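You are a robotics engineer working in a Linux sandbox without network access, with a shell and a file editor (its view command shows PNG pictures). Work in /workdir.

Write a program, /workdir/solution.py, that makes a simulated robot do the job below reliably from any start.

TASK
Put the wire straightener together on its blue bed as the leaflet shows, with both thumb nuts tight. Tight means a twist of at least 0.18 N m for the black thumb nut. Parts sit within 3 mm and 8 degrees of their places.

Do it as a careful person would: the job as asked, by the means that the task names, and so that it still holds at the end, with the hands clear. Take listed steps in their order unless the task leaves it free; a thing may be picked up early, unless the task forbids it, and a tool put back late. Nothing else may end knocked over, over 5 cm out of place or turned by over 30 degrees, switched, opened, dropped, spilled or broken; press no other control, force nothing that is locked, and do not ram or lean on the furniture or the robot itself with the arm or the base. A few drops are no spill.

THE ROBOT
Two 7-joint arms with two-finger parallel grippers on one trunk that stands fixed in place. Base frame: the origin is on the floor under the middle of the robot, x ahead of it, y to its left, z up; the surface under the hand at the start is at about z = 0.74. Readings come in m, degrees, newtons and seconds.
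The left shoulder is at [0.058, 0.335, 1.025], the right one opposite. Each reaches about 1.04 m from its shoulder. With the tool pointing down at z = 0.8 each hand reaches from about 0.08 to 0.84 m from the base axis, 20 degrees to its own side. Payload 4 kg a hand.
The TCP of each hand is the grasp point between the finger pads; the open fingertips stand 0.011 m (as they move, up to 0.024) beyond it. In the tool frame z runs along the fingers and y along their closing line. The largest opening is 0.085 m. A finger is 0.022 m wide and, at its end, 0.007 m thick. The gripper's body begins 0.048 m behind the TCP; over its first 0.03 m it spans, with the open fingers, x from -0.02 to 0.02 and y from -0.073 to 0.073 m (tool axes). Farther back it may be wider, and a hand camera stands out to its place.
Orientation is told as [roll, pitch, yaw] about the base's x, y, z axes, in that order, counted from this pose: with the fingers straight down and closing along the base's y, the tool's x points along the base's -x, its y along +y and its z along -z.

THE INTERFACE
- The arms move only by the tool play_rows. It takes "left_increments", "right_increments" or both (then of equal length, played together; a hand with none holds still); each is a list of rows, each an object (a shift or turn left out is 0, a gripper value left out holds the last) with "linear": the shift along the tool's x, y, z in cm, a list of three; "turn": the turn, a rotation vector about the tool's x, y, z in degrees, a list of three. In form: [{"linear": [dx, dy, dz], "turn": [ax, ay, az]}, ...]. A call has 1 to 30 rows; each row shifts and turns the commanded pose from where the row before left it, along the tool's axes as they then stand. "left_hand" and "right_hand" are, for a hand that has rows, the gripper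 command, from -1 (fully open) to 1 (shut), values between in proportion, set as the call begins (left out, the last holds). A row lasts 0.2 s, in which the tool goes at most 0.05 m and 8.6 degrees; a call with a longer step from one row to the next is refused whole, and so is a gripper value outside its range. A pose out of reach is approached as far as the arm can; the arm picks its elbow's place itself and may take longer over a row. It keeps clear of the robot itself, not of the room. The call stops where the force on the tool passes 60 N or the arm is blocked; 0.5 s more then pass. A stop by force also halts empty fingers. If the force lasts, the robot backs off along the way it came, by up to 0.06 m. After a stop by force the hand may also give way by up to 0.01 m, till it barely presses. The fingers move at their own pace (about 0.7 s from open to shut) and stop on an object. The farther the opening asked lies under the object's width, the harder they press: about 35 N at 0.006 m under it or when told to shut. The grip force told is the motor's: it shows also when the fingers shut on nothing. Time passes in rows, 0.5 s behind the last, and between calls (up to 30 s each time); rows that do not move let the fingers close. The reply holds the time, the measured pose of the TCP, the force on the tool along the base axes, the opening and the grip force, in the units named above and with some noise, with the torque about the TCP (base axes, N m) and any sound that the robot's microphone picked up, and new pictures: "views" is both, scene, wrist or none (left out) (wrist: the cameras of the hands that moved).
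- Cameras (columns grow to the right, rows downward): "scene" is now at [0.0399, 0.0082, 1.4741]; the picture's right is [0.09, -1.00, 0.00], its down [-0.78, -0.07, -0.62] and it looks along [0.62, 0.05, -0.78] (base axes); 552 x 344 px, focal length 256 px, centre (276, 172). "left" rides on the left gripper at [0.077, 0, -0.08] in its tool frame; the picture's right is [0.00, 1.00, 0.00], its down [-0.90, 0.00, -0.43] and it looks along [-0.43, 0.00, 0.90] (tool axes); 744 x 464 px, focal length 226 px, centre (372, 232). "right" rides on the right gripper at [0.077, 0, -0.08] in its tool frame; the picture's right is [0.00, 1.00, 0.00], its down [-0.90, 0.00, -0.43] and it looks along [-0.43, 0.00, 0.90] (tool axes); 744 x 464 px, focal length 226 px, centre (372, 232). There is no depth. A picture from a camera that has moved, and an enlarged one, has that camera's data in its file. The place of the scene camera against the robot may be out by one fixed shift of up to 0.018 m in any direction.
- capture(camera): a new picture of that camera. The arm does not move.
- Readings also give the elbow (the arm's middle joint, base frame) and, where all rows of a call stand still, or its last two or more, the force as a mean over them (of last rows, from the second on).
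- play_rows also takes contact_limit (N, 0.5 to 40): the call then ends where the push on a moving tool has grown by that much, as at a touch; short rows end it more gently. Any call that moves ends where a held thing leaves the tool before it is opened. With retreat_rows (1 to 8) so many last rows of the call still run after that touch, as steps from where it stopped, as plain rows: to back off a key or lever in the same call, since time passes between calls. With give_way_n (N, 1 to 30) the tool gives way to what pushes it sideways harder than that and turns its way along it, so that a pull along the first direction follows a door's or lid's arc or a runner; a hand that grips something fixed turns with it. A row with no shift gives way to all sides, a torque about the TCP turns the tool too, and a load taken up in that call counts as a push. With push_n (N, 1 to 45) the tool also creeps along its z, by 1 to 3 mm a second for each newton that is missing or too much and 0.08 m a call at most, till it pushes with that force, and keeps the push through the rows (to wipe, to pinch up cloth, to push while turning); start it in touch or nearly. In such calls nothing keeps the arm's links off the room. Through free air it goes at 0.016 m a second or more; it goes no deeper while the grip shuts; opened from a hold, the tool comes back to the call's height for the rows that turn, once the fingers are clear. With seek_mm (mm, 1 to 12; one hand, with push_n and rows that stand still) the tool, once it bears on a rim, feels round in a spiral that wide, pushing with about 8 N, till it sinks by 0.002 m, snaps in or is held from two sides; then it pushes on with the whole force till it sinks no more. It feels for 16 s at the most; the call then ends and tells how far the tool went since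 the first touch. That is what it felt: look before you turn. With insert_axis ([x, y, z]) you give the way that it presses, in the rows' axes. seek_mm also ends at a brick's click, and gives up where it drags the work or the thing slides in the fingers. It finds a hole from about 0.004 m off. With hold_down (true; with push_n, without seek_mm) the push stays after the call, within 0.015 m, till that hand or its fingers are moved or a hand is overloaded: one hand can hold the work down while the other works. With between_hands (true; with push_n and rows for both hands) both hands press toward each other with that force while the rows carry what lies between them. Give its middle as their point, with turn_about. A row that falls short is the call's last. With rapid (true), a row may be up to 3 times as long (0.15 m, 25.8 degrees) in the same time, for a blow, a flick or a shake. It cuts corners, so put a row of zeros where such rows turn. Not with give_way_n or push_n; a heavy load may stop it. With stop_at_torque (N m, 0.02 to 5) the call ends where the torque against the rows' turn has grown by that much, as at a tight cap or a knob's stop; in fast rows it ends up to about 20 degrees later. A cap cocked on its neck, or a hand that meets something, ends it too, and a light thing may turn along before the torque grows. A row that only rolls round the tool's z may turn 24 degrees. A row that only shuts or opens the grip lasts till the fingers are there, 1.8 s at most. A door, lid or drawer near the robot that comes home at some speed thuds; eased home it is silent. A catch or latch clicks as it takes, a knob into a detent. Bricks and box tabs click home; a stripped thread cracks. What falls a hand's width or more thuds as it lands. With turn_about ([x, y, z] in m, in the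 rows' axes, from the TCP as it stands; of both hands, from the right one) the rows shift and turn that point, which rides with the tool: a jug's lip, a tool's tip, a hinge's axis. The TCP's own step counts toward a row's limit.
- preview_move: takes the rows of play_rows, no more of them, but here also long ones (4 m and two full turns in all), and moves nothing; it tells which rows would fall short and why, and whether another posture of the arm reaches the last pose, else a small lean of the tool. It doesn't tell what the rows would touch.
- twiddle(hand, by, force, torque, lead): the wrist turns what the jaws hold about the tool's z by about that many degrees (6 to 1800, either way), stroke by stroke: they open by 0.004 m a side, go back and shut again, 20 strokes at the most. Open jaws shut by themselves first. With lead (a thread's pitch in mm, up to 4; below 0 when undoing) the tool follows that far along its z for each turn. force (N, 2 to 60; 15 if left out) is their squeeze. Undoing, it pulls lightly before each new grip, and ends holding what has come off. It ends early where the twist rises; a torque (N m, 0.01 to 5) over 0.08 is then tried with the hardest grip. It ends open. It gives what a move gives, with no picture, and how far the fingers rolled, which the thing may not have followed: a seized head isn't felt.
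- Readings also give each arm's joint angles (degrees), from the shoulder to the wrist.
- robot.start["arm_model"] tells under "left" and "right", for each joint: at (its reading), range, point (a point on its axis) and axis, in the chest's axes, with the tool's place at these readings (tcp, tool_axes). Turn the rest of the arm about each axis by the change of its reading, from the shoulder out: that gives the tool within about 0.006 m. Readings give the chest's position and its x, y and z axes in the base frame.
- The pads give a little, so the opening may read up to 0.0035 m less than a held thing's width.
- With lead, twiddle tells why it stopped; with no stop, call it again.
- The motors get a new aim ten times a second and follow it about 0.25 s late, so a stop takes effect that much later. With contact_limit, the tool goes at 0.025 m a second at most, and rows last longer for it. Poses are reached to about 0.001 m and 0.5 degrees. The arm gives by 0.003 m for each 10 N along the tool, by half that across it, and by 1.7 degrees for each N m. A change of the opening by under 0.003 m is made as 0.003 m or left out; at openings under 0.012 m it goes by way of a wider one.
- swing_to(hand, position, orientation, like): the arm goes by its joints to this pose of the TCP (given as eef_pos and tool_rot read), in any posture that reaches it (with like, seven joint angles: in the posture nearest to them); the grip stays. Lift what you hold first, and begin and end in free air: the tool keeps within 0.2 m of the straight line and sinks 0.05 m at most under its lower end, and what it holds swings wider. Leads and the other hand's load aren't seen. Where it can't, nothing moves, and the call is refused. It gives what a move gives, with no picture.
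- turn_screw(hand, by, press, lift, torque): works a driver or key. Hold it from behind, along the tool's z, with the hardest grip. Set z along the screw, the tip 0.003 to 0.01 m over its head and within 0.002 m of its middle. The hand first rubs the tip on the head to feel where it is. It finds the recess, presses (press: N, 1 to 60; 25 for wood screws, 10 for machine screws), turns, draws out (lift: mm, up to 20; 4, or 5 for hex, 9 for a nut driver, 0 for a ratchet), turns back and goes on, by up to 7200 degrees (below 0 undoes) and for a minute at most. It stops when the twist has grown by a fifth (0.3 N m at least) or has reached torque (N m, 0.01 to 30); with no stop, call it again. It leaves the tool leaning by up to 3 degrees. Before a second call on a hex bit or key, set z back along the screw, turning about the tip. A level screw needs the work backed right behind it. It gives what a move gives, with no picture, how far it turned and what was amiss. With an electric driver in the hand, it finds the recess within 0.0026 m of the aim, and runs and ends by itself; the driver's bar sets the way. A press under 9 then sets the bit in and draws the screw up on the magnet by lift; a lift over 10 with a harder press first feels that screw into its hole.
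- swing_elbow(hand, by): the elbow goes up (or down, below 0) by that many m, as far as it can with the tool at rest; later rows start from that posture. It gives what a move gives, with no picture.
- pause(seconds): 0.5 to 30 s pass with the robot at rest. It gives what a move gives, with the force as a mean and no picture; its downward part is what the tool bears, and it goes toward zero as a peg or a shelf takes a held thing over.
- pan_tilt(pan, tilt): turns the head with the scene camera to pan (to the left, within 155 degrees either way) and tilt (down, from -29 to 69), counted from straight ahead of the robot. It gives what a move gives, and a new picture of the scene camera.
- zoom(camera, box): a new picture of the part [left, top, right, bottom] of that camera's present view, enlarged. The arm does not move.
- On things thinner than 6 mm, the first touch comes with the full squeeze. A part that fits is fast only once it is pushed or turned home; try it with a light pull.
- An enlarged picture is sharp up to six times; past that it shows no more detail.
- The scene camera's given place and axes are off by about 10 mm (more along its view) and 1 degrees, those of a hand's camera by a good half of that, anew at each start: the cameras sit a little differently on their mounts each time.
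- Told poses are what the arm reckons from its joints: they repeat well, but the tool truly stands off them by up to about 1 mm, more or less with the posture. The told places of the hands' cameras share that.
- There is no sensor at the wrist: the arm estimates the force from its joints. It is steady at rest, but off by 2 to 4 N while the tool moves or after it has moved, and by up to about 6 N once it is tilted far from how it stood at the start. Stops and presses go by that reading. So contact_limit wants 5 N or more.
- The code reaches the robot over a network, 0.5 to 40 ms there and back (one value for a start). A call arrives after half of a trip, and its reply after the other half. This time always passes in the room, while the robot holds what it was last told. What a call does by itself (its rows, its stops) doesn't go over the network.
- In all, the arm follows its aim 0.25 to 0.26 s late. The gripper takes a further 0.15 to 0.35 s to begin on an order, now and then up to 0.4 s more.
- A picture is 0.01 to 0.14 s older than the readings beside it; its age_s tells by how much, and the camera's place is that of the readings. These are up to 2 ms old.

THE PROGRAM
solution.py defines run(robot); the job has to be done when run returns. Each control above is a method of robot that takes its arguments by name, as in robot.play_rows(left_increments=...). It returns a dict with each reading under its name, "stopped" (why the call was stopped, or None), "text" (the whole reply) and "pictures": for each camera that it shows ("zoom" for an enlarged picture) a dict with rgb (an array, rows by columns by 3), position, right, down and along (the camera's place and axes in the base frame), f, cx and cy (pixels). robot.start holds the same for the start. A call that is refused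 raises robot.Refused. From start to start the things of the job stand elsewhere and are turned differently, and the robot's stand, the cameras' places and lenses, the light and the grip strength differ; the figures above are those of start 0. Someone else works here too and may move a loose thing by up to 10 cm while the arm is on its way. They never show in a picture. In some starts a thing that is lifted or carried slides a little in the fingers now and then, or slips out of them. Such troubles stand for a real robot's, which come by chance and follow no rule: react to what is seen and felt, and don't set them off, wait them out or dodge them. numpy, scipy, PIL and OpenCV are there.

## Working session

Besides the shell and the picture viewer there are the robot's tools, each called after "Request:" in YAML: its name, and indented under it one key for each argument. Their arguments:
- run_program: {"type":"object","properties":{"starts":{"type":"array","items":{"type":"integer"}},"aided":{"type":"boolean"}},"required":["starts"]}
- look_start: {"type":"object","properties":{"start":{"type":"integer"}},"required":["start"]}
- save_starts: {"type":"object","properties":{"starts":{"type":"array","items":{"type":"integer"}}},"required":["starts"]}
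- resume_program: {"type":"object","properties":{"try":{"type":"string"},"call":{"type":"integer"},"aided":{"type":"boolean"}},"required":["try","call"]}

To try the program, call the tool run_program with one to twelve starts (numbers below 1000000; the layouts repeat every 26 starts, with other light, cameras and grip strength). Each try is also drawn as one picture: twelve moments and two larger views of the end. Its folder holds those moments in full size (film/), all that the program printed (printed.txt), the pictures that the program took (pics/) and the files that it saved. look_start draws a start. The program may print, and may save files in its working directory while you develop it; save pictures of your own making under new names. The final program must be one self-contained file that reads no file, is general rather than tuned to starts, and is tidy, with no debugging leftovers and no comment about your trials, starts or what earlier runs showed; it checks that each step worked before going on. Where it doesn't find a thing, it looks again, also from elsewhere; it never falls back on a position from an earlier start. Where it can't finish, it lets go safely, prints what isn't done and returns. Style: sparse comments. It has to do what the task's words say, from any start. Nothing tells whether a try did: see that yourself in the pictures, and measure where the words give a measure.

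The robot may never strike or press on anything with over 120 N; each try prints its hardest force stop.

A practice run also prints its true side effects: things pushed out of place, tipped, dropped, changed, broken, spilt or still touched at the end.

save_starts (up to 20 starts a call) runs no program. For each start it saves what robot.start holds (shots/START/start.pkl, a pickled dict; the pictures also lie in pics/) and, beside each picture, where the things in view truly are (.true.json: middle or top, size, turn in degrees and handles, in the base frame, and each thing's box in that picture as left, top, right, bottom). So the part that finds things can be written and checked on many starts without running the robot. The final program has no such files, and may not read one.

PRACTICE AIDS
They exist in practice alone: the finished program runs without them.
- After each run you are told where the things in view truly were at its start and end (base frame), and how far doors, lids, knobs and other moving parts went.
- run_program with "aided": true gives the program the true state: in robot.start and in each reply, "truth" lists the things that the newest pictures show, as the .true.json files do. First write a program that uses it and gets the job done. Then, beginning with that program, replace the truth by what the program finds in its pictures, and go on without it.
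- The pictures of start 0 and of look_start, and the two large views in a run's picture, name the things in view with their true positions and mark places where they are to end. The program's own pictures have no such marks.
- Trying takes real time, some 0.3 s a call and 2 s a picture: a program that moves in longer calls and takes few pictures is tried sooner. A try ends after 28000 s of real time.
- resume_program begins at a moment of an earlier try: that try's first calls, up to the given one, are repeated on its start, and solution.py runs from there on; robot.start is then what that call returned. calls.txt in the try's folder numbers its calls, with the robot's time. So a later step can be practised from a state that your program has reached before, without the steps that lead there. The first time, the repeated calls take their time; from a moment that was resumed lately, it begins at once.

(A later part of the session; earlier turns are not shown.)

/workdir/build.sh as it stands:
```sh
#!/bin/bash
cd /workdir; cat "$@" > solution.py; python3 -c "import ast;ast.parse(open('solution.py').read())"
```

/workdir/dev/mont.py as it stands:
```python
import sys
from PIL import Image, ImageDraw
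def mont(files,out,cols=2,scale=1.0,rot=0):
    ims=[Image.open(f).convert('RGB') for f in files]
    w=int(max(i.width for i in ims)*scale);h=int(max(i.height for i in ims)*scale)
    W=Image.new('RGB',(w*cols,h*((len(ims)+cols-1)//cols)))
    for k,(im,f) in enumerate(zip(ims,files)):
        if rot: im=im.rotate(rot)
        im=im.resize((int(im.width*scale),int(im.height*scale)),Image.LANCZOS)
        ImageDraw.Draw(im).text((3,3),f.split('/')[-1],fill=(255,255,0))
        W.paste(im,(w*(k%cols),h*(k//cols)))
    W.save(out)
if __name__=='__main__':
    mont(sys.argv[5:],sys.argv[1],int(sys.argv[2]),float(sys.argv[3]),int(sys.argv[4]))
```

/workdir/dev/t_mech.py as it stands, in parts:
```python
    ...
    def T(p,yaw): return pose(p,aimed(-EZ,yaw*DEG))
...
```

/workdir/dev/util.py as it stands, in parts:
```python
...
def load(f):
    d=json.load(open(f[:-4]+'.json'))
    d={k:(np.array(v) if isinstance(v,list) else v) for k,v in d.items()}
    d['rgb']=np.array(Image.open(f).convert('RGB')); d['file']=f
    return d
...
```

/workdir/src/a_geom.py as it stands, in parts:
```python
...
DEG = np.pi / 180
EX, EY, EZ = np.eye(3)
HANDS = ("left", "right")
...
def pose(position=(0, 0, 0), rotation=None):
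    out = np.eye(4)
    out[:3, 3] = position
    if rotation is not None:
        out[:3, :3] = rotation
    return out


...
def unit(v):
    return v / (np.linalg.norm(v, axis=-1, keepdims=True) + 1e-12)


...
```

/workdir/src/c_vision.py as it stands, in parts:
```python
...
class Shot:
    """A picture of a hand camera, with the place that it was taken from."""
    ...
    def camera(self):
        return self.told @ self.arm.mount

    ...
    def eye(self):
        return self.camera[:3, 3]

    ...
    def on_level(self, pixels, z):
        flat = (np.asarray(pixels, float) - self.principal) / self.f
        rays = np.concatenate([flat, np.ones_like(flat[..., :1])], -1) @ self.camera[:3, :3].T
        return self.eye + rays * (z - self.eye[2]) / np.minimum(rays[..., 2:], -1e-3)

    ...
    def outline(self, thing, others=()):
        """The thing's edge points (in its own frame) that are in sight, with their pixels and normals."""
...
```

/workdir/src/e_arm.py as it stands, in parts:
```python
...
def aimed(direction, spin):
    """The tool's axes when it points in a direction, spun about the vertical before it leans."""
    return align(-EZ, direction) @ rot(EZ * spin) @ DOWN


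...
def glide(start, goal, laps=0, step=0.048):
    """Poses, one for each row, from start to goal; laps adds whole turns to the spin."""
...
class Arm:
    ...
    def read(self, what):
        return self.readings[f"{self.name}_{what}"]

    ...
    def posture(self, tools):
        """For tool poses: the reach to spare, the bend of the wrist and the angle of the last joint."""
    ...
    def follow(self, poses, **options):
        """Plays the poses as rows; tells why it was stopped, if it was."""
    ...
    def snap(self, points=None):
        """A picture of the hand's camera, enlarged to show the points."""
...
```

Request:
run_program:
  starts: [38,64,90]
  aided: true

```text
start 38: the program ran to its end; ended at 301 s after 103 calls; force stops 0; side effects: none; picture: runs/009_start38/film.png
truly, at the start (base frame, m): slide block middle [0.6, 0.403, 0.771], turned 120.0 degrees; white wire guide middle [0.547, -0.029, 0.773], turned -118.0 degrees; slide block middle [0.568, 0.244, 0.771], turned -136.0 degrees; white wire guide middle [0.499, -0.024, 0.773], turned 151.0 degrees; brass spacer middle [0.684, 0.164, 0.763], turned -145.0 degrees; brass spacer middle [0.667, 0.428, 0.763], turned -85.0 degrees; brass spacer middle [0.724, 0.353, 0.763], turned -9.0 degrees; grooved roller middle [0.756, 0.171, 0.765], turned -95.0 degrees; grooved roller middle [0.612, 0.173, 0.765], turned -5.0 degrees; grooved roller middle [0.788, 0.375, 0.765], turned 136.0 degrees; grooved roller middle [0.775, 0.235, 0.765], turned -90.0 degrees; grooved roller middle [0.641, 0.273, 0.765], turned 37.0 degrees; red setting bar middle [0.65, -0.18, 0.771], turned -90.0 degrees; yellow keeper plate middle [0.75, -0.28, 0.773], turned -90.0 degrees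; black thumb nut middle [0.634, -0.418, 0.766], turned 16.0 degrees; black thumb nut middle [0.683, -0.3, 0.766], turned 147.0 degrees
truly, at the end (base frame, m): slide block middle [0.6, 0.403, 0.771], turned 120.0 degrees; white wire guide middle [0.655, -0.099, 0.79], turned -90.0 degrees; slide block middle [0.568, 0.244, 0.771], turned -136.0 degrees; white wire guide middle [0.499, -0.024, 0.773], turned 151.0 degrees; brass spacer middle [0.672, 0.061, 0.78], turned -85.0 degrees; brass spacer middle [0.667, 0.428, 0.763], turned -85.0 degrees; brass spacer middle [0.724, 0.353, 0.763], turned -9.0 degrees; grooved roller middle [0.756, 0.171, 0.765], turned -95.0 degrees; grooved roller middle [0.672, 0.061, 0.792], turned 55.0 degrees; grooved roller middle [0.788, 0.375, 0.765], turned 136.0 degrees; grooved roller middle [0.775, 0.235, 0.765], turned -90.0 degrees; grooved roller middle [0.641, 0.273, 0.765], turned 37.0 degrees; red setting bar middle [0.61, 0.01, 0.788], turned -90.0 degrees; yellow keeper plate middle [0.655, 0.011, 0.804], turned -90.0 degrees; black thumb nut middle [0.634, -0.418, 0.766], turned 16.0 degrees; black thumb nut middle [0.638, -0.071, 0.815], turned 88.0 degrees
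9  59.5 801.3] [-0.1 -0.5 -0.3] w 15.8 F [0.5, -0.9, 2.5] g 35.0 
 open t 51.1 pos [672.   60.5 801.1] [ 0.   0.5 -0.5] w 20.8 F [0.6, 1.4, 1.7] g 0.0 
roller at t 57.5 pos [611.3 173.  783.5] [-0.7  0.  -0.1] w 47.5 F [-0.4, 1.6, 0.3] g 0.1 
 shut t 58.9 pos [611.1 173.1 783.4] [-0.9  0.1 -0.2] w 31.7 F [-0.7, 1.9, 0.3] g 34.8 
 over t 64.5 pos [672.1  60.3 830.9] [ 0.1  0.3 -0.2] w 31.7 F [-0.9, 1.5, 0.6] g 34.4 
 down t 66.3 pos [672.   60.1 810.7] [ 0.   0.1 -0.4] w 31.7 F [-0.1, -0.7, 2.2] g 35.2 
 open t 67.5 pos [672.5  60.9 809.9] [ 0.5  0.9 -1.2] w 37.0 F [-0.2, 1.9, 1.4] g 0.1 
guide at t 76.8 pos [546.7 -28.9 796.2] [-0.3  0.1 -0.2] w 36.3 F [-0.6, 0.4, 0.8] g 0.1 
 shut t 77.9 pos [546.6 -29.2 796.5] [-0.4 -0.2  0.1] w 20.1 F [-0.2, 1.1, 1.5] g 35.3 
 over t 82.2 pos [ 654.8 -100.1  827.2] [-0.2 -0.1  0.3] w 20.1 F [-0.9, 1.0, 2.3] g 34.3 
 down t 83.5 pos [ 655.2 -100.1  813.6] [ 0.2 -0.1 -0.3] w 20.1 F [-1.5, 0.6, 4.0] g 35.5 
 open t 84.7 pos [ 655.1 -100.1  812.3] [ 0.1 -0.1 -1.6] w 24.8 F [-0.8, 0.8, 1.6] g 0.0 
plate at t 92.2 pos [ 749.8 -279.9  786.5] [-0.2  0.1 -0.3] w 71.9 F [-1.0, -1.3, 1.1] g 0.0 
 shut t 93.8 pos [ 749.9 -279.9  787. ] [-0.1  0.1  0.2] w 56.1 F [-1.1, -1.1, 1.6] g 35.0 
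 over t 99.9 pos [654.9   9.  839.6] [-0.1 -1.   0.8] w 56.1 F [-1.4, 0.8, 0.4] g 34.2 
 down t 101.7 pos [655.1  10.3 818.6] [ 0.1  0.3 -0.2] w 56.1 F [-2.5, 3.0, 0.4] g 34.5 
 open t 103.1 pos [654.9  10.6 817.6] [-0.1  0.6 -1.2] w 61.1 F [-1.3, 2.0, 0.3] g 0.1 
nut at t 109.1 pos [ 682.4 -299.2  786.4] [-0.6  0.8  0.3] w 42.2 F [-0.4, -0.4, 0.1] g 0.1 
 shut t 110.7 pos [ 682.3 -299.1  786.5] [-0.7  0.9  0.4] w 26.1 F [-1.3, -0.5, 1.1] g 34.6 
 over t 115.8 pos [637.9 -71.  849.9] [-0.1  0.  -0.2] w 26.1 F [-2.5, 2.3, 0.3] g 35.1 
 down t 117.6 pos [638.2 -70.  841.7] [0.2 1.  5.6] w 26.1 F [-0.8, 3.0, 1.4] g 34.7 stopped in row 4 (right hand): the force on the tool changed by as muc
{'stopped': None, 'time': 182.6, 'fingers rolled': 970.0, 'strokes': 6}
 tw t 182.6 pos [637.5 -70.8 839.4] [-0.5  0.2  3.3] w 38.9 F [-1.5, 1.3, 1.5] g 0.0 
{'stopped': None, 'time': 242.4, 'fingers rolled': 710.0, 'strokes': 5}
 tw t 242.4 pos [637.5 -70.5 838.2] [-0.5  0.5  2.1] w 38.9 F [1.2, 1.2, 0.5] g 0.1 
{'stopped': 'the twist at the wrist rose to the torque asked for', 'time': 294.9, 'fingers rolled': 475.0, 'strokes': 5}
 tw t 294.9 pos [637.5 -70.3 837.8] [-0.5  0.7  1.7] w 39.3 F [-1.8, 0.5, 2.1] g 0.1 the twist at the wrist rose to the torque asked for

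start 64: the program ran to its end; ended at 296 s after 102 calls; force stops 0; side effects: none; picture: runs/009_start64/film.png
truly, at the start (base frame, m): slide block middle [0.6, 0.403, 0.771], turned 120.0 degrees; white wire guide middle [0.547, -0.029, 0.773], turned -118.0 degrees; slide block middle [0.568, 0.244, 0.771], turned -136.0 degrees; white wire guide middle [0.499, -0.024, 0.773], turned 151.0 degrees; brass spacer middle [0.684, 0.164, 0.763], turned -145.0 degrees; brass spacer middle [0.667, 0.428, 0.763], turned -85.0 degrees; brass spacer middle [0.724, 0.353, 0.763], turned -9.0 degrees; grooved roller middle [0.756, 0.171, 0.765], turned -95.0 degrees; grooved roller middle [0.612, 0.173, 0.765], turned -5.0 degrees; grooved roller middle [0.788, 0.375, 0.765], turned 136.0 degrees; grooved roller middle [0.775, 0.235, 0.765], turned -90.0 degrees; grooved roller middle [0.641, 0.273, 0.765], turned 37.0 degrees; red setting bar middle [0.65, -0.18, 0.771], turned -90.0 degrees; yellow keeper plate middle [0.75, -0.28, 0.773], turned -90.0 degrees; black thumb nut middle [0.634, -0.418, 0.766], turned 16.0 degrees; black thumb nut middle [0.683, -0.3, 0.766], turned 147.0 degrees
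truly, at the end (base frame, m): slide block middle [0.6, 0.403, 0.771], turned 120.0 degrees; white wire guide middle [0.655, -0.1, 0.79], turned -90.0 degrees; slide block middle [0.568, 0.244, 0.771], turned -136.0 degrees; white wire guide middle [0.499, -0.024, 0.773], turned 151.0 degrees; brass spacer middle [0.747, 0.211, 0.763], turned -145.0 degrees; brass spacer middle [0.667, 0.428, 0.763], turned -85.0 degrees; brass spacer middle [0.724, 0.353, 0.763], turned -9.0 degrees; grooved roller middle [0.756, 0.171, 0.765], turned -95.0 degrees; grooved roller middle [0.672, 0.06, 0.782], turned 53.0 degrees; grooved roller middle [0.788, 0.375, 0.765], turned 136.0 degrees; grooved roller middle [0.775, 0.235, 0.765], turned -90.0 degrees; grooved roller middle [0.641, 0.273, 0.765], turned 37.0 degrees; red setting bar middle [0.61, 0.011, 0.788], turned -90.0 degrees; yellow keeper plate middle [0.655, 0.01, 0.804], turned -90.0 degrees; black thumb nut middle [0.634, -0.418, 0.766], turned 16.0 degrees; black thumb nut middle [0.638, -0.071, 0.815], turned 83.0 degrees
stopped in row 4 (left hand): the force on the tool changed by as much
 open t 47.4 pos [672.2  60.2 824.6] [ 0.2  0.2 23. ] w 20.8 F [0.4, -1.3, 0.6] g 0.1 
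roller at t 53.4 pos [611.1 173.8 782.5] [-0.9  0.8 -1.1] w 48.0 F [0.3, -1.5, 0.1] g 0.0 
 shut t 55.0 pos [611.3 173.6 782.9] [-0.7  0.6 -0.7] w 32.0 F [0.4, -1.7, 0.3] g 40.0 
 over t 61.3 pos [671.7  59.7 831.7] [-0.3 -0.3  0.6] w 32.0 F [-0.8, -0.3, -1.5] g 39.9 
 down t 63.0 pos [671.8  59.8 810. ] [-0.2 -0.2 -1.1] w 32.0 F [-0.2, -1.0, -0.4] g 39.2 
 open t 64.2 pos [671.8  59.5 809.9] [-0.2 -0.5 -1.2] w 36.9 F [-0.3, -1.0, 0.1] g 0.1 
guide at t 73.2 pos [546.6 -29.  796.2] [-0.4  0.  -0.2] w 36.0 F [0.4, -0.3, 0.8] g 0.0 
 shut t 74.5 pos [546.6 -29.1 796.1] [-0.4 -0.1 -0.3] w 20.0 F [0.7, -0.6, 0.0] g 39.8 
 over t 79.2 pos [ 655.3 -100.   826.7] [ 0.3  0.  -0.2] w 20.0 F [1.3, 0.9, -0.6] g 39.7 
 down t 80.5 pos [ 654.3 -100.3  813.4] [-0.7 -0.3 -0.5] w 20.0 F [0.4, 1.3, 1.3] g 39.5 
 open t 81.6 pos [ 654.3 -100.3  813.4] [-0.7 -0.3 -0.5] w 24.8 F [0.3, 1.4, 1.5] g 0.1 
plate at t 87.2 pos [ 749.2 -279.5  787.5] [-0.8  0.5  0.7] w 71.6 F [1.5, 0.0, 0.4] g 0.0 
 shut t 88.8 pos [ 749.3 -279.5  787.6] [-0.7  0.5  0.8] w 56.0 F [1.6, -0.7, 0.6] g 38.9 
 over t 94.7 pos [655.6   9.9 838.9] [ 0.6 -0.1  0.1] w 56.0 F [-0.9, 1.0, -2.4] g 39.4 
 down t 96.5 pos [655.   10.3 819. ] [0.  0.3 0.2] w 56.0 F [-0.6, -2.4, 3.1] g 40.2 
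 open t 97.6 pos [654.8  10.1 817.7] [-0.2  0.1 -1.1] w 61.2 F [0.8, -1.4, 0.3] g 0.1 
nut at t 103.3 pos [ 682.9 -299.8  786.6] [-0.1  0.2  0.5] w 42.3 F [-0.1, 0.5, 1.4] g 0.1 
 shut t 105.2 pos [ 683.2 -299.8  786.6] [0.2 0.2 0.5] w 26.0 F [-1.3, 3.5, 2.2] g 39.9 
 over t 110.7 pos [637.7 -71.  849.9] [-0.3  0.  -0.2] w 26.0 F [2.4, 0.1, 0.7] g 39.3 
 down t 112.4 pos [638.  -71.4 842. ] [ 0.  -0.4  5.9] w 26.0 F [3.0, 1.4, -0.8] g 39.5 stopped in row 4 (right hand): the force on the tool changed by as muc
{'stopped': None, 'time': 176.6, 'fingers rolled': 970.0, 'strokes': 6}
 tw t 176.6 pos [637.5 -71.1 840.4] [-0.5 -0.1  4.3] w 38.8 F [0.5, -0.6, -0.8] g 0.0 
{'stopped': None, 'time': 250.3, 'fingers rolled': 890.0, 'strokes': 6}
 tw t 250.3 pos [637.8 -71.3 838.6] [-0.2 -0.3  2.5] w 38.8 F [1.2, 0.7, 0.5] g 0.0 
{'stopped': 'the twist at the wrist rose to the torque asked for', 'time': 289.9, 'fingers rolled': 296.0, 'strokes': 4}
 tw t 289.9 pos [638.2 -71.3 838.3] [ 0.2 -0.3  2.2] w 39.2 F [1.8, -0.2, 1.8] g 0.1 the twist at the wrist rose to the torque asked for

start 90: the program ran to its end; ended at 300 s after 105 calls; force stops 0; side effects: none; picture: runs/009_start90/film.png
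truly, at the start (base frame, m): slide block middle [0.6, 0.403, 0.771], turned 120.0 degrees; white wire guide middle [0.547, -0.029, 0.773], turned -118.0 degrees; slide block middle [0.568, 0.243, 0.771], turned -136.0 degrees; white wire guide middle [0.499, -0.024, 0.773], turned 151.0 degrees; brass spacer middle [0.684, 0.164, 0.763], turned -145.0 degrees; brass spacer middle [0.667, 0.428, 0.763], turned -85.0 degrees; brass spacer middle [0.724, 0.353, 0.763], turned -9.0 degrees; grooved roller middle [0.756, 0.171, 0.765], turned -95.0 degrees; grooved roller middle [0.612, 0.173, 0.765], turned -5.0 degrees; grooved roller middle [0.788, 0.375, 0.765], turned 136.0 degrees; grooved roller middle [0.775, 0.235, 0.765], turned -90.0 degrees; grooved roller middle [0.641, 0.273, 0.765], turned 37.0 degrees; red setting bar middle [0.65, -0.18, 0.771], turned -90.0 degrees; yellow keeper plate middle [0.75, -0.28, 0.773], turned -90.0 degrees; black thumb nut middle [0.634, -0.418, 0.766], turned 16.0 degrees; black thumb nut middle [0.683, -0.3, 0.766], turned 147.0 degrees
truly, at the end (base frame, m): slide block middle [0.6, 0.403, 0.771], turned 120.0 degrees; white wire guide middle [0.646, -0.165, 0.764], turned 49.0 degrees; slide block middle [0.568, 0.243, 0.771], turned -136.0 degrees; white wire guide middle [0.499, -0.024, 0.773], turned 151.0 degrees; brass spacer middle [0.672, 0.06, 0.78], turned -86.0 degrees; brass spacer middle [0.667, 0.428, 0.763], turned -85.0 degrees; brass spacer middle [0.724, 0.353, 0.763], turned -9.0 degrees; grooved roller middle [0.756, 0.171, 0.765], turned -95.0 degrees; grooved roller middle [0.672, 0.06, 0.792], turned 55.0 degrees; grooved roller middle [0.788, 0.375, 0.765], turned 136.0 degrees; grooved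 roller middle [0.775, 0.235, 0.765], turned -90.0 degrees; grooved roller middle [0.641, 0.273, 0.765], turned 37.0 degrees; red setting bar middle [0.61, 0.01, 0.788], turned -90.0 degrees; yellow keeper plate middle [0.655, 0.011, 0.804], turned -90.0 degrees; black thumb nut middle [0.634, -0.418, 0.766], turned 16.0 degrees; black thumb nut middle [0.638, -0.071, 0.815], turned 95.0 degrees
 open t 51.0 pos [672.1  59.9 800.3] [ 0.1 -0.1 -1.3] w 21.3 F [-0.4, 0.6, 1.4] g 0.1 
roller at t 56.8 pos [611.2 174.1 783.4] [-0.8  1.1 -0.2] w 48.1 F [1.1, -0.3, 2.1] g 0.1 
 shut t 57.9 pos [610.9 174.2 783.5] [-1.1  1.2 -0.1] w 32.1 F [0.2, 0.0, 1.4] g 21.1 
 over t 65.5 pos [672.   59.7 831.3] [ 0.  -0.3  0.2] w 32.1 F [-0.1, 0.9, -1.1] g 20.6 
 down t 67.2 pos [671.6  60.1 810.5] [-0.4  0.1 -0.6] w 32.1 F [0.6, 1.4, 2.2] g 20.7 
 open t 68.3 pos [671.6  60.2 810.5] [-0.4  0.2 -0.6] w 37.3 F [0.7, 1.4, 2.2] g 0.1 
guide at t 79.4 pos [545.3 -30.1 794.5] [-1.7 -1.1 -1.9] w 36.5 F [-0.3, -0.1, 0.6] g 0.1 
 shut t 80.5 pos [545.4 -30.1 794.7] [-1.6 -1.1 -1.7] w 20.0 F [-0.1, -0.1, 0.8] g 21.7 
 over t 85.1 pos [ 654.7 -100.   827.1] [-0.3  0.   0.2] w 20.0 F [-0.4, 1.3, -0.5] g 20.5 
 down t 86.7 pos [655.8 -99.8 820.6] [0.8 0.2 6.7] w 20.0 F [0.5, 0.8, 0.3] g 20.8 stopped in row 4 (right hand): the force on the tool changed by as muc
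 open t 87.8 pos [655.8 -99.8 820.6] [0.8 0.2 6.7] w 25.1 F [0.6, 0.8, -0.3] g 0.1 
plate at t 93.8 pos [ 749.8 -280.9  785.5] [-0.2 -0.9 -1.3] w 71.6 F [-0.6, 1.3, -1.3] g 0.1 
 shut t 95.6 pos [ 750.  -280.9  785.9] [ 0.  -0.9 -0.9] w 55.9 F [-1.1, 1.2, -0.3] g 20.8 
 over t 100.8 pos [654.7  10.  839. ] [-0.3  0.   0.2] w 55.9 F [-1.0, 0.4, -3.0] g 20.6 
 down t 102.5 pos [655.    9.8 818.1] [ 0.  -0.2 -0.7] w 55.9 F [-1.5, -0.6, -1.8] g 20.7 
 open t 103.6 pos [655.2   9.8 818.5] [ 0.2 -0.2 -0.3] w 61.3 F [-1.6, -0.7, -0.5] g 0.0 
nut at t 109.4 pos [ 683.5 -299.7  785.9] [ 0.5  0.3 -0.2] w 42.4 F [0.8, 0.8, 0.0] g 0.0 
 shut t 110.7 pos [ 683.3 -299.5  785.6] [ 0.3  0.5 -0.5] w 25.9 F [0.8, 1.3, -0.1] g 20.7 
 over t 116.2 pos [637.8 -71.8 850. ] [-0.2 -0.8 -0.1] w 25.9 F [-0.2, 0.0, -2.2] g 19.9 
 down t 117.9 pos [638.2 -70.4 840.9] [0.2 0.6 4.8] w 25.9 F [0.8, 0.2, -0.8] g 20.7 stopped in row 4 (right hand): the force on the tool changed by as muc
{'stopped': None, 'time': 181.8, 'fingers rolled': 970.0, 'strokes': 6}
 tw t 181.8 pos [638.5 -71.2 839. ] [ 0.5 -0.2  2.9] w 39.2 F [-1.8, -0.5, 0.3] g 0.1 
{'stopped': None, 'time': 253.8, 'fingers rolled': 890.0, 'strokes': 6}
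 tw t 253.8 pos [638.5 -71.4 837.2] [ 0.5 -0.4  1.1] w 39.2 F [-0.6, 0.8, -1.6] g 0.1 
{'stopped': 'the twist at the wrist rose to the torque asked for', 'time': 293.2, 'fingers rolled': 322.0, 'strokes': 4}
 tw t 293.2 pos [638.  -71.6 837. ] [ 0.  -0.6  0.9] w 39.7 F [-0.1, 1.2, -0.7] g 0.0 the twist at the wrist rose to the torque asked for
```

```bash
cd /workdir && ls -la --time-style=full-iso runs/009_start*/printed.txt runs/009_start*/pics/000_left.png | cut -c30-; P=runs/007_start1/pics; python3 dev/mont.py /tmp/m.png 2 1.0 180 $P/038_left.png $P/078_right.png $P/039_zoom.png $P/040_zoom.png $P/044_zoom.png $P/045_zoom.png
```

```text
55 1970-01-01 00:00:00.000000000 +0000 runs/009_start38/pics/000_left.png
99 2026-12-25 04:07:10.095136879 +0000 runs/009_start38/printed.txt
70 1970-01-01 00:00:00.000000000 +0000 runs/009_start64/pics/000_left.png
65 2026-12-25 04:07:09.455136879 +0000 runs/009_start64/printed.txt
27 1970-01-01 00:00:00.000000000 +0000 runs/009_start90/pics/000_left.png
64 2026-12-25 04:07:09.143136879 +0000 runs/009_start90/printed.txt
```

View /tmp/m.png

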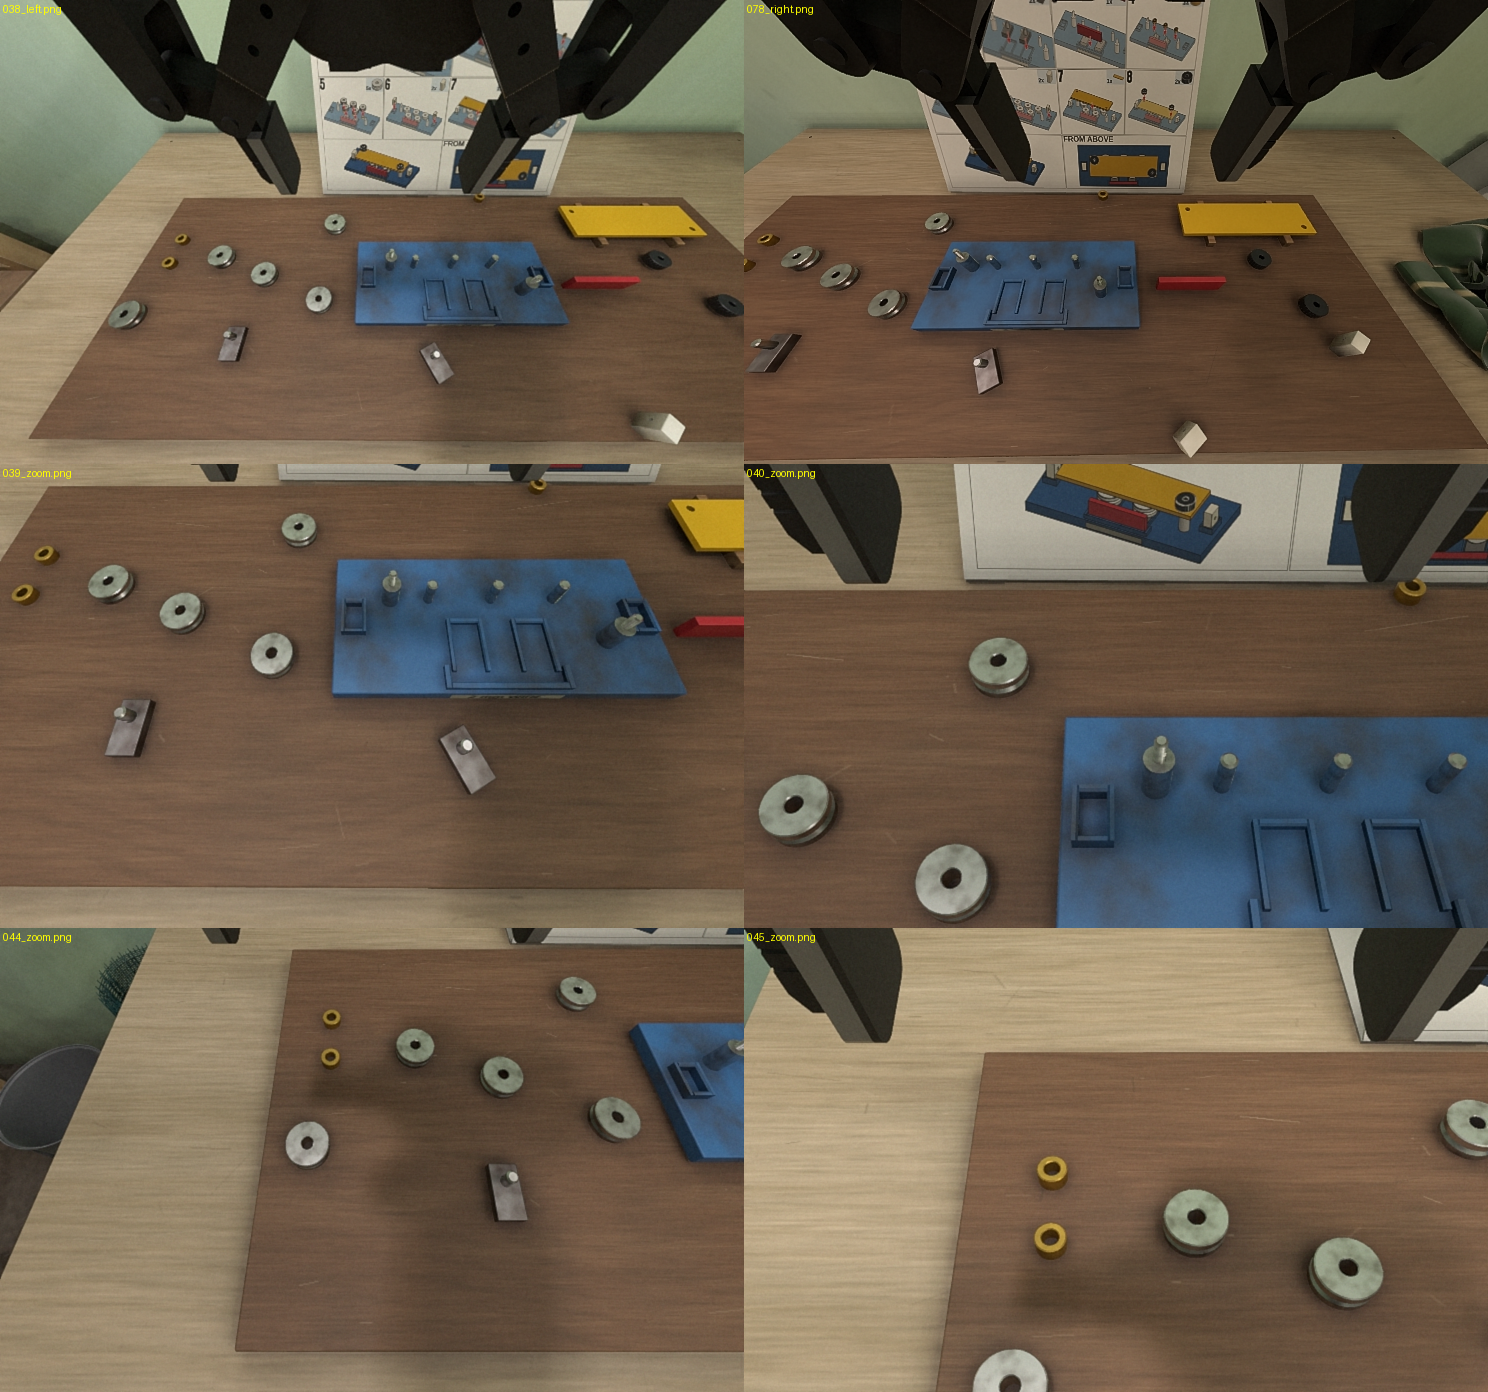

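```bash
cd /workdir && cat > dev/t_look.py <<'E'


def run(robot):
    import pickle
    readings=dict(robot.start); L,R=[Arm(robot,h,readings) for h in HANDS]
    log=[]
    def keep(tag,s): log.append(dict(tag=tag,hand=s.arm.name,rgb=s.rgb,told=s.told,f=s.f,principal=s.principal,opening=s.arm.opening))
    def go(arm,goal):
        best=min((glide(arm.tool,goal,k) for k in(-1,0,1)),key=lambda p:np.abs((lambda r:r-r[0]+arm.roll)(np.unwrap(arm.posture(np.array([arm.tool]+p))[2]))).max())
        s=arm.follow(best); sp,be,ro=arm.posture(goal[None])
        print(arm.name,s,'pred',(sp*1000).round(),(be/DEG).round(),(ro/DEG).round(),'J',arm.read('joint angles'),arm.read('elbow'),'err',((arm.tool-goal)[:3,3]*1000).round(1))
    for a in (L,R): go(a,pose((0.40,a.side*0.45,1.0),aimed(-EZ,a.side*70*DEG)))
    for a,other in ((L,R),(R,L)):
        go(a,pose((0.80,a.side*0.36,0.9),aimed(unit(np.array([0.5,-a.side*0.5,-1])),-a.side*30*DEG))); keep('side',a.snap())
        go(a,pose((0.62,a.side*0.05,0.95),aimed(unit(np.array([0.6,0,-1])),a.side*0*DEG))); keep('front',a.snap())
        go(a,pose((0.40,a.side*0.45,1.0),aimed(-EZ,a.side*70*DEG)))
    robot.capture(camera='scene')
    pickle.dump(log,open('log.pk','wb'))
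E
./build.sh src/a_geom.py src/b_shapes.py src/c_vision.py src/e_arm.py dev/t_look.py
```

```text
(no output)
```

Request:
run_program:
  starts: [1]
  aided: true

```text
start 1: the program ran to its end; ended at 49 s after 17 calls; force stops 0; side effects: none; picture: runs/010_start1/film.png
truly, at the start (base frame, m): slide block middle [0.611, 0.094, 0.771], turned -63.0 degrees; white wire guide middle [0.558, -0.101, 0.773], turned -145.0 degrees; slide block middle [0.629, 0.325, 0.771], turned -90.0 degrees; white wire guide middle [0.63, -0.286, 0.773], turned 39.0 degrees; brass spacer middle [0.858, -0.019, 0.763], turned 91.0 degrees; brass spacer middle [0.732, 0.452, 0.763], turned 44.0 degrees; brass spacer middle [0.772, 0.453, 0.763], turned 9.0 degrees; grooved roller middle [0.799, 0.223, 0.765], turned -9.0 degrees; grooved roller middle [0.679, 0.232, 0.765], turned 15.0 degrees; grooved roller middle [0.714, 0.311, 0.765], turned -72.0 degrees; grooved roller middle [0.741, 0.38, 0.765], turned 122.0 degrees; grooved roller middle [0.66, 0.465, 0.765], turned 175.0 degrees; red setting bar middle [0.7, -0.13, 0.771], turned -90.0 degrees; yellow keeper plate middle [0.8, -0.23, 0.773], turned -90.0 degrees; black thumb nut middle [0.735, -0.232, 0.766], turned -65.0 degrees; black thumb nut middle [0.672, -0.273, 0.766], turned 129.0 degrees
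truly, at the end (base frame, m): slide block middle [0.611, 0.094, 0.771], turned -63.0 degrees; white wire guide middle [0.558, -0.101, 0.773], turned -145.0 degrees; slide block middle [0.629, 0.325, 0.771], turned -90.0 degrees; white wire guide middle [0.63, -0.286, 0.773], turned 39.0 degrees; brass spacer middle [0.858, -0.019, 0.763], turned 91.0 degrees; brass spacer middle [0.732, 0.452, 0.763], turned 44.0 degrees; brass spacer middle [0.772, 0.453, 0.763], turned 9.0 degrees; grooved roller middle [0.799, 0.223, 0.765], turned -9.0 degrees; grooved roller middle [0.679, 0.232, 0.765], turned 15.0 degrees; grooved roller middle [0.714, 0.311, 0.765], turned -72.0 degrees; grooved roller middle [0.741, 0.38, 0.765], turned 122.0 degrees; grooved roller middle [0.66, 0.465, 0.765], turned 175.0 degrees; red setting bar middle [0.7, -0.13, 0.771], turned -90.0 degrees; yellow keeper plate middle [0.8, -0.23, 0.773], turned -90.0 degrees; black thumb nut middle [0.735, -0.232, 0.766], turned -65.0 degrees; black thumb nut middle [0.672, -0.273, 0.766], turned 129.0 degrees
left None pred [276.] [73.] [99.] J [-19.2, 10.2, 0.7, 104.0, -0.3, 66.0, 129.8] [0.1289, 0.3599, 1.4391] err [-0.4  0.1  0.5]
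right None pred [276.] [73.] [98.] J [-43.8, 12.4, -29.2, 103.4, 6.4, 66.1, 122.6] [0.1191, -0.3951, 1.436] err [ 0.1  0.6 -0.8]
left None pred [89.] [49.] [-139.] J [-1.1, 56.4, 32.0, 58.4, -64.9, 66.3, -106.6] [0.4121, 0.343, 1.255] err [ 0.2 -1.1  0.5]
left None pred [210.] [57.] [100.] J [32.8, 31.8, -3.2, 90.7, 33.8, 35.7, 121.4] [0.249, 0.214, 1.382] err [-1.   0.3 -1.1]
left None pred [276.] [73.] [99.] J [-16.3, 10.1, 4.2, 104.3, -1.0, 65.9, 130.7] [0.1299, 0.3561, 1.4389] err [-1.2 -0.1 -0.4]
right None pred [89.] [49.] [-139.] J [-8.4, 54.4, 14.6, 58.6, -50.8, 59.0, -111.1] [0.399, -0.3861, 1.2681] err [-0.9 -2.1 -1.1]
right None pred [210.] [57.] [100.] J [17.4, 35.2, -28.1, 89.1, 52.3, 44.8, 108.5] [0.2908, -0.264, 1.3701] err [ 0.4 -0.2  0.9]
right None pred [276.] [73.] [98.] J [-40.6, 12.0, -25.3, 103.5, 5.4, 65.7, 123.5] [0.1201, -0.3901, 1.437] err [ 1.1  0.5 -1.4]
```

```bash
cd /workdir; P=$(ls -d runs/*_start1 | tail -1)/pics; ls $P/*.png; python3 dev/mont.py /tmp/m.png 2 1.0 180 $(ls $P/*.png | grep -v 000_ | grep -v scene)
```

```text
runs/010_start1/pics/000_left.png
runs/010_start1/pics/000_right.png
runs/010_start1/pics/000_scene.png
runs/010_start1/pics/007_left.png
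runs/010_start1/pics/011_left.png
runs/010_start1/pics/017_right.png
runs/010_start1/pics/021_right.png
runs/010_start1/pics/024_scene.png
```

View /tmp/m.png

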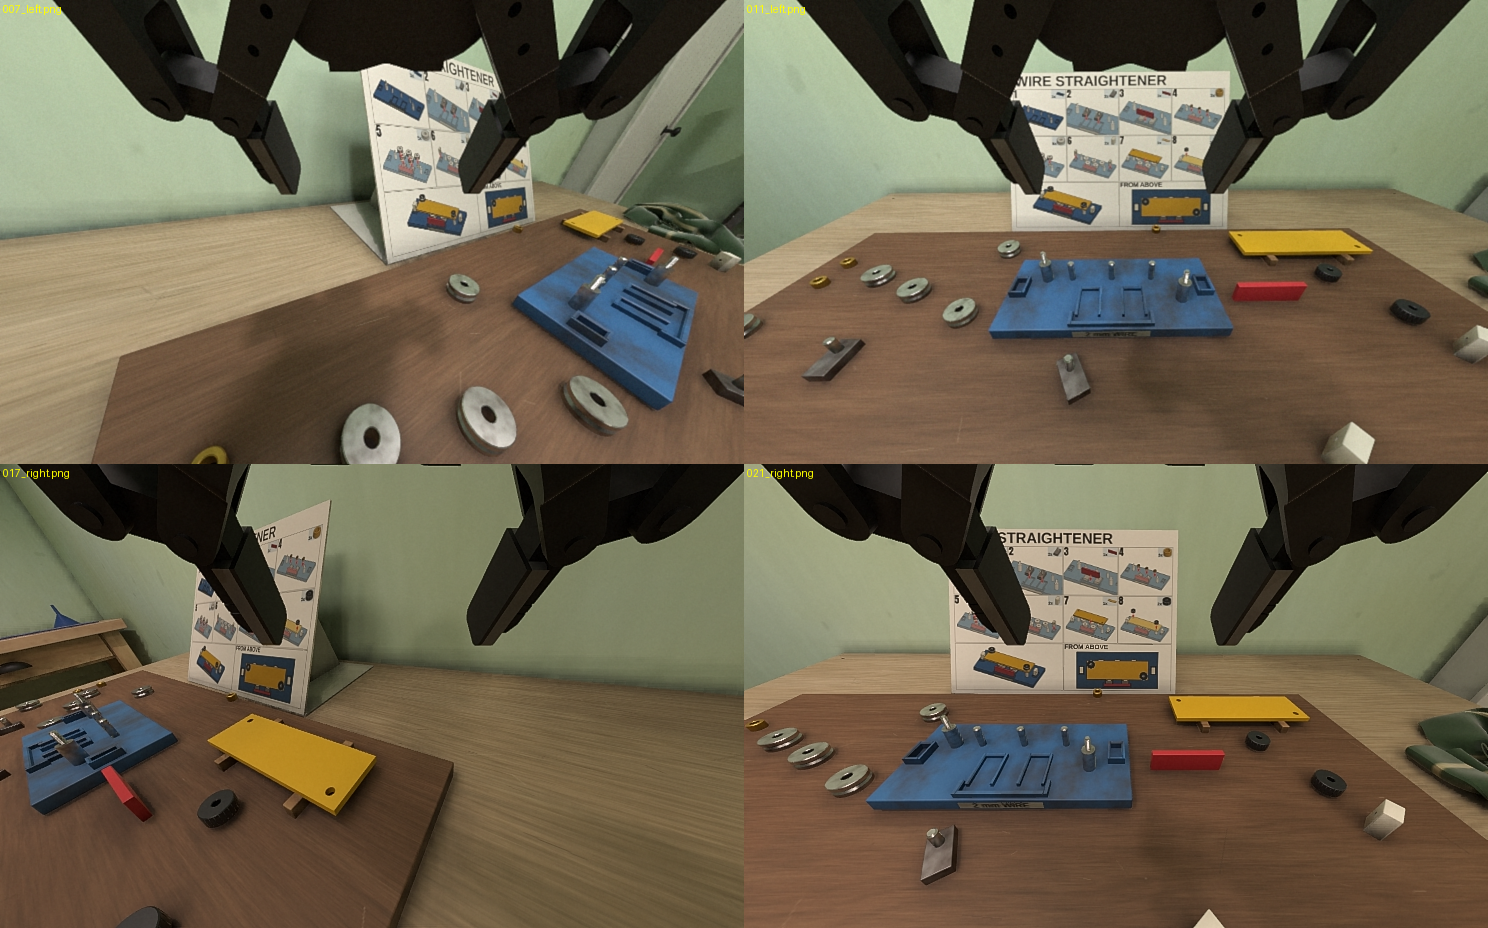

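```bash
cd /workdir && cat > dev/off.py <<'E'
"""offline access to the program's code and to logged shots"""
import pickle,glob,sys,os,types,numpy as np
src=''.join(open(f).read() for f in sorted(glob.glob('/workdir/src/[a-y]_*.py')))
open('/tmp/sol_%d.py'%os.getpid(),'w').write(src)
exec(compile(src,'/tmp/sol_%d.py'%os.getpid(),'exec'))
def fake_arm(m):
    return types.SimpleNamespace(name=m['hand'],mount=m['mount'],bracket=m['bracket'],opening=85)
def shot_of(e,arm):
    arm.opening=e['opening']; T=e['told']
    return Shot(dict(rgb=e['rgb'],right=T[:3,0],down=T[:3,1],along=T[:3,2],position=T[:3,3],f=e['f'],cx=e['principal'][0]+.5,cy=e['principal'][1]+.5),arm)
def load_log(f,arms=None):
    log=pickle.load(open(f,'rb'))
    arms=arms or {e['hand']:fake_arm(e) for e in log if e['tag']=='mount'}
    for e in log:
        if 'rgb' in e: e['shot']=shot_of(e,arms[e['hand']])
    return log,arms
def draw(shot,things,others=(),color=(0,255,0),img=None):
    img=shot.rgb.copy() if img is None else img
    for t in things:
        for u,v in shot.outline(t,others)[1]: cv2.circle(img,(int(round(u*4)),int(round(v*4))),4,color,-1,cv2.LINE_AA,2)
    return img
def sheet(ims,out='/tmp/m.png',cols=4,size=(372,232)):
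    W=np.zeros((size[1]*((len(ims)+cols-1)//cols),size[0]*cols,3),np.uint8)
    for k,im in enumerate(ims):
        lab=None
        if isinstance(im,tuple): im,lab=im
        im=cv2.resize(im,size,interpolation=cv2.INTER_AREA)
        if im.ndim==2: im=np.dstack([im]*3)
        if lab: cv2.putText(im,lab,(3,12),0,0.42,(255,255,0),1,cv2.LINE_AA)
        W[k//cols*size[1]:][:size[1],k%cols*size[0]:][:,:size[0]]=im
    cv2.imwrite(out,W[...,::-1])
E
python3 - <<'E'
import sys; sys.path.insert(0,'dev')
from off import *
l7,arms=load_log('runs/007_start1/log.pk'); l,_=load_log('runs/010_start1/log.pk',arms)
S=[e['shot'] for e in l]; W=[e['shot'] for e in l7 if e['tag']=='wide']
def px(x,y): return np.array([743-x,463-y],float)
def tri(obs):
    A=np.zeros((3,3));b=np.zeros(3)
    for s,p in obs:
        d=unit(s.camera[:3,:3]@np.r_[(p-s.principal)/s.f,1]); M=np.eye(3)-np.outer(d,d); A+=M;b+=M@s.eye
    return np.linalg.solve(A,b).round(4)
print('leaf TR',tri([(S[1],px(485,71)),(S[2],px(331,36)),(S[3],px(434,66))]))
print('leaf BL',S[0].on_level(px(386,263),.742),'BR',S[2].on_level(px(305,249),.742))
print('board FL',S[0].on_level(px(121,355),.758),W[0].on_level(px(184,198),.758),'FR',S[2].on_level(px(453,300),.758),'NL',W[0].on_level(px(29,438),.758),'NR',W[2].on_level(px(743,447),.758))
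print('table far',S[1].on_level(px(143,194),.74),S[1].on_level(px(640,188),.74))
for p in ((214,761-464),(221,770-464),(284,803-464),(293,811-464),(278,719-464),(345,741-464)): print(S[2].on_level(px(*p),.770))
E
```

```text
leaf TR [ 1.0336 -0.1639  1.0046]
leaf BL [0.89166431 0.25402863 0.742     ] BR [ 0.88947657 -0.15616998  0.742     ]
board FL [0.86381064 0.49805087 0.758     ] [0.85911251 0.4956704  0.758     ] FR [ 0.86242791 -0.37953055  0.758     ] NL [0.54375614 0.49656065 0.758     ] NR [ 0.54690061 -0.37658651  0.758     ]
table far [1.0821348  0.66996031 0.74      ] [ 1.0964049  -0.69002457  0.74      ]
[ 0.76083122 -0.17082098  0.77      ]
[ 0.75758635 -0.19173644  0.77      ]
[ 0.76236793 -0.27992009  0.77      ]
[ 0.76106236 -0.29189389  0.77      ]
[ 0.83841386 -0.17320223  0.77      ]
[ 0.83870604 -0.28028111  0.77      ]
```

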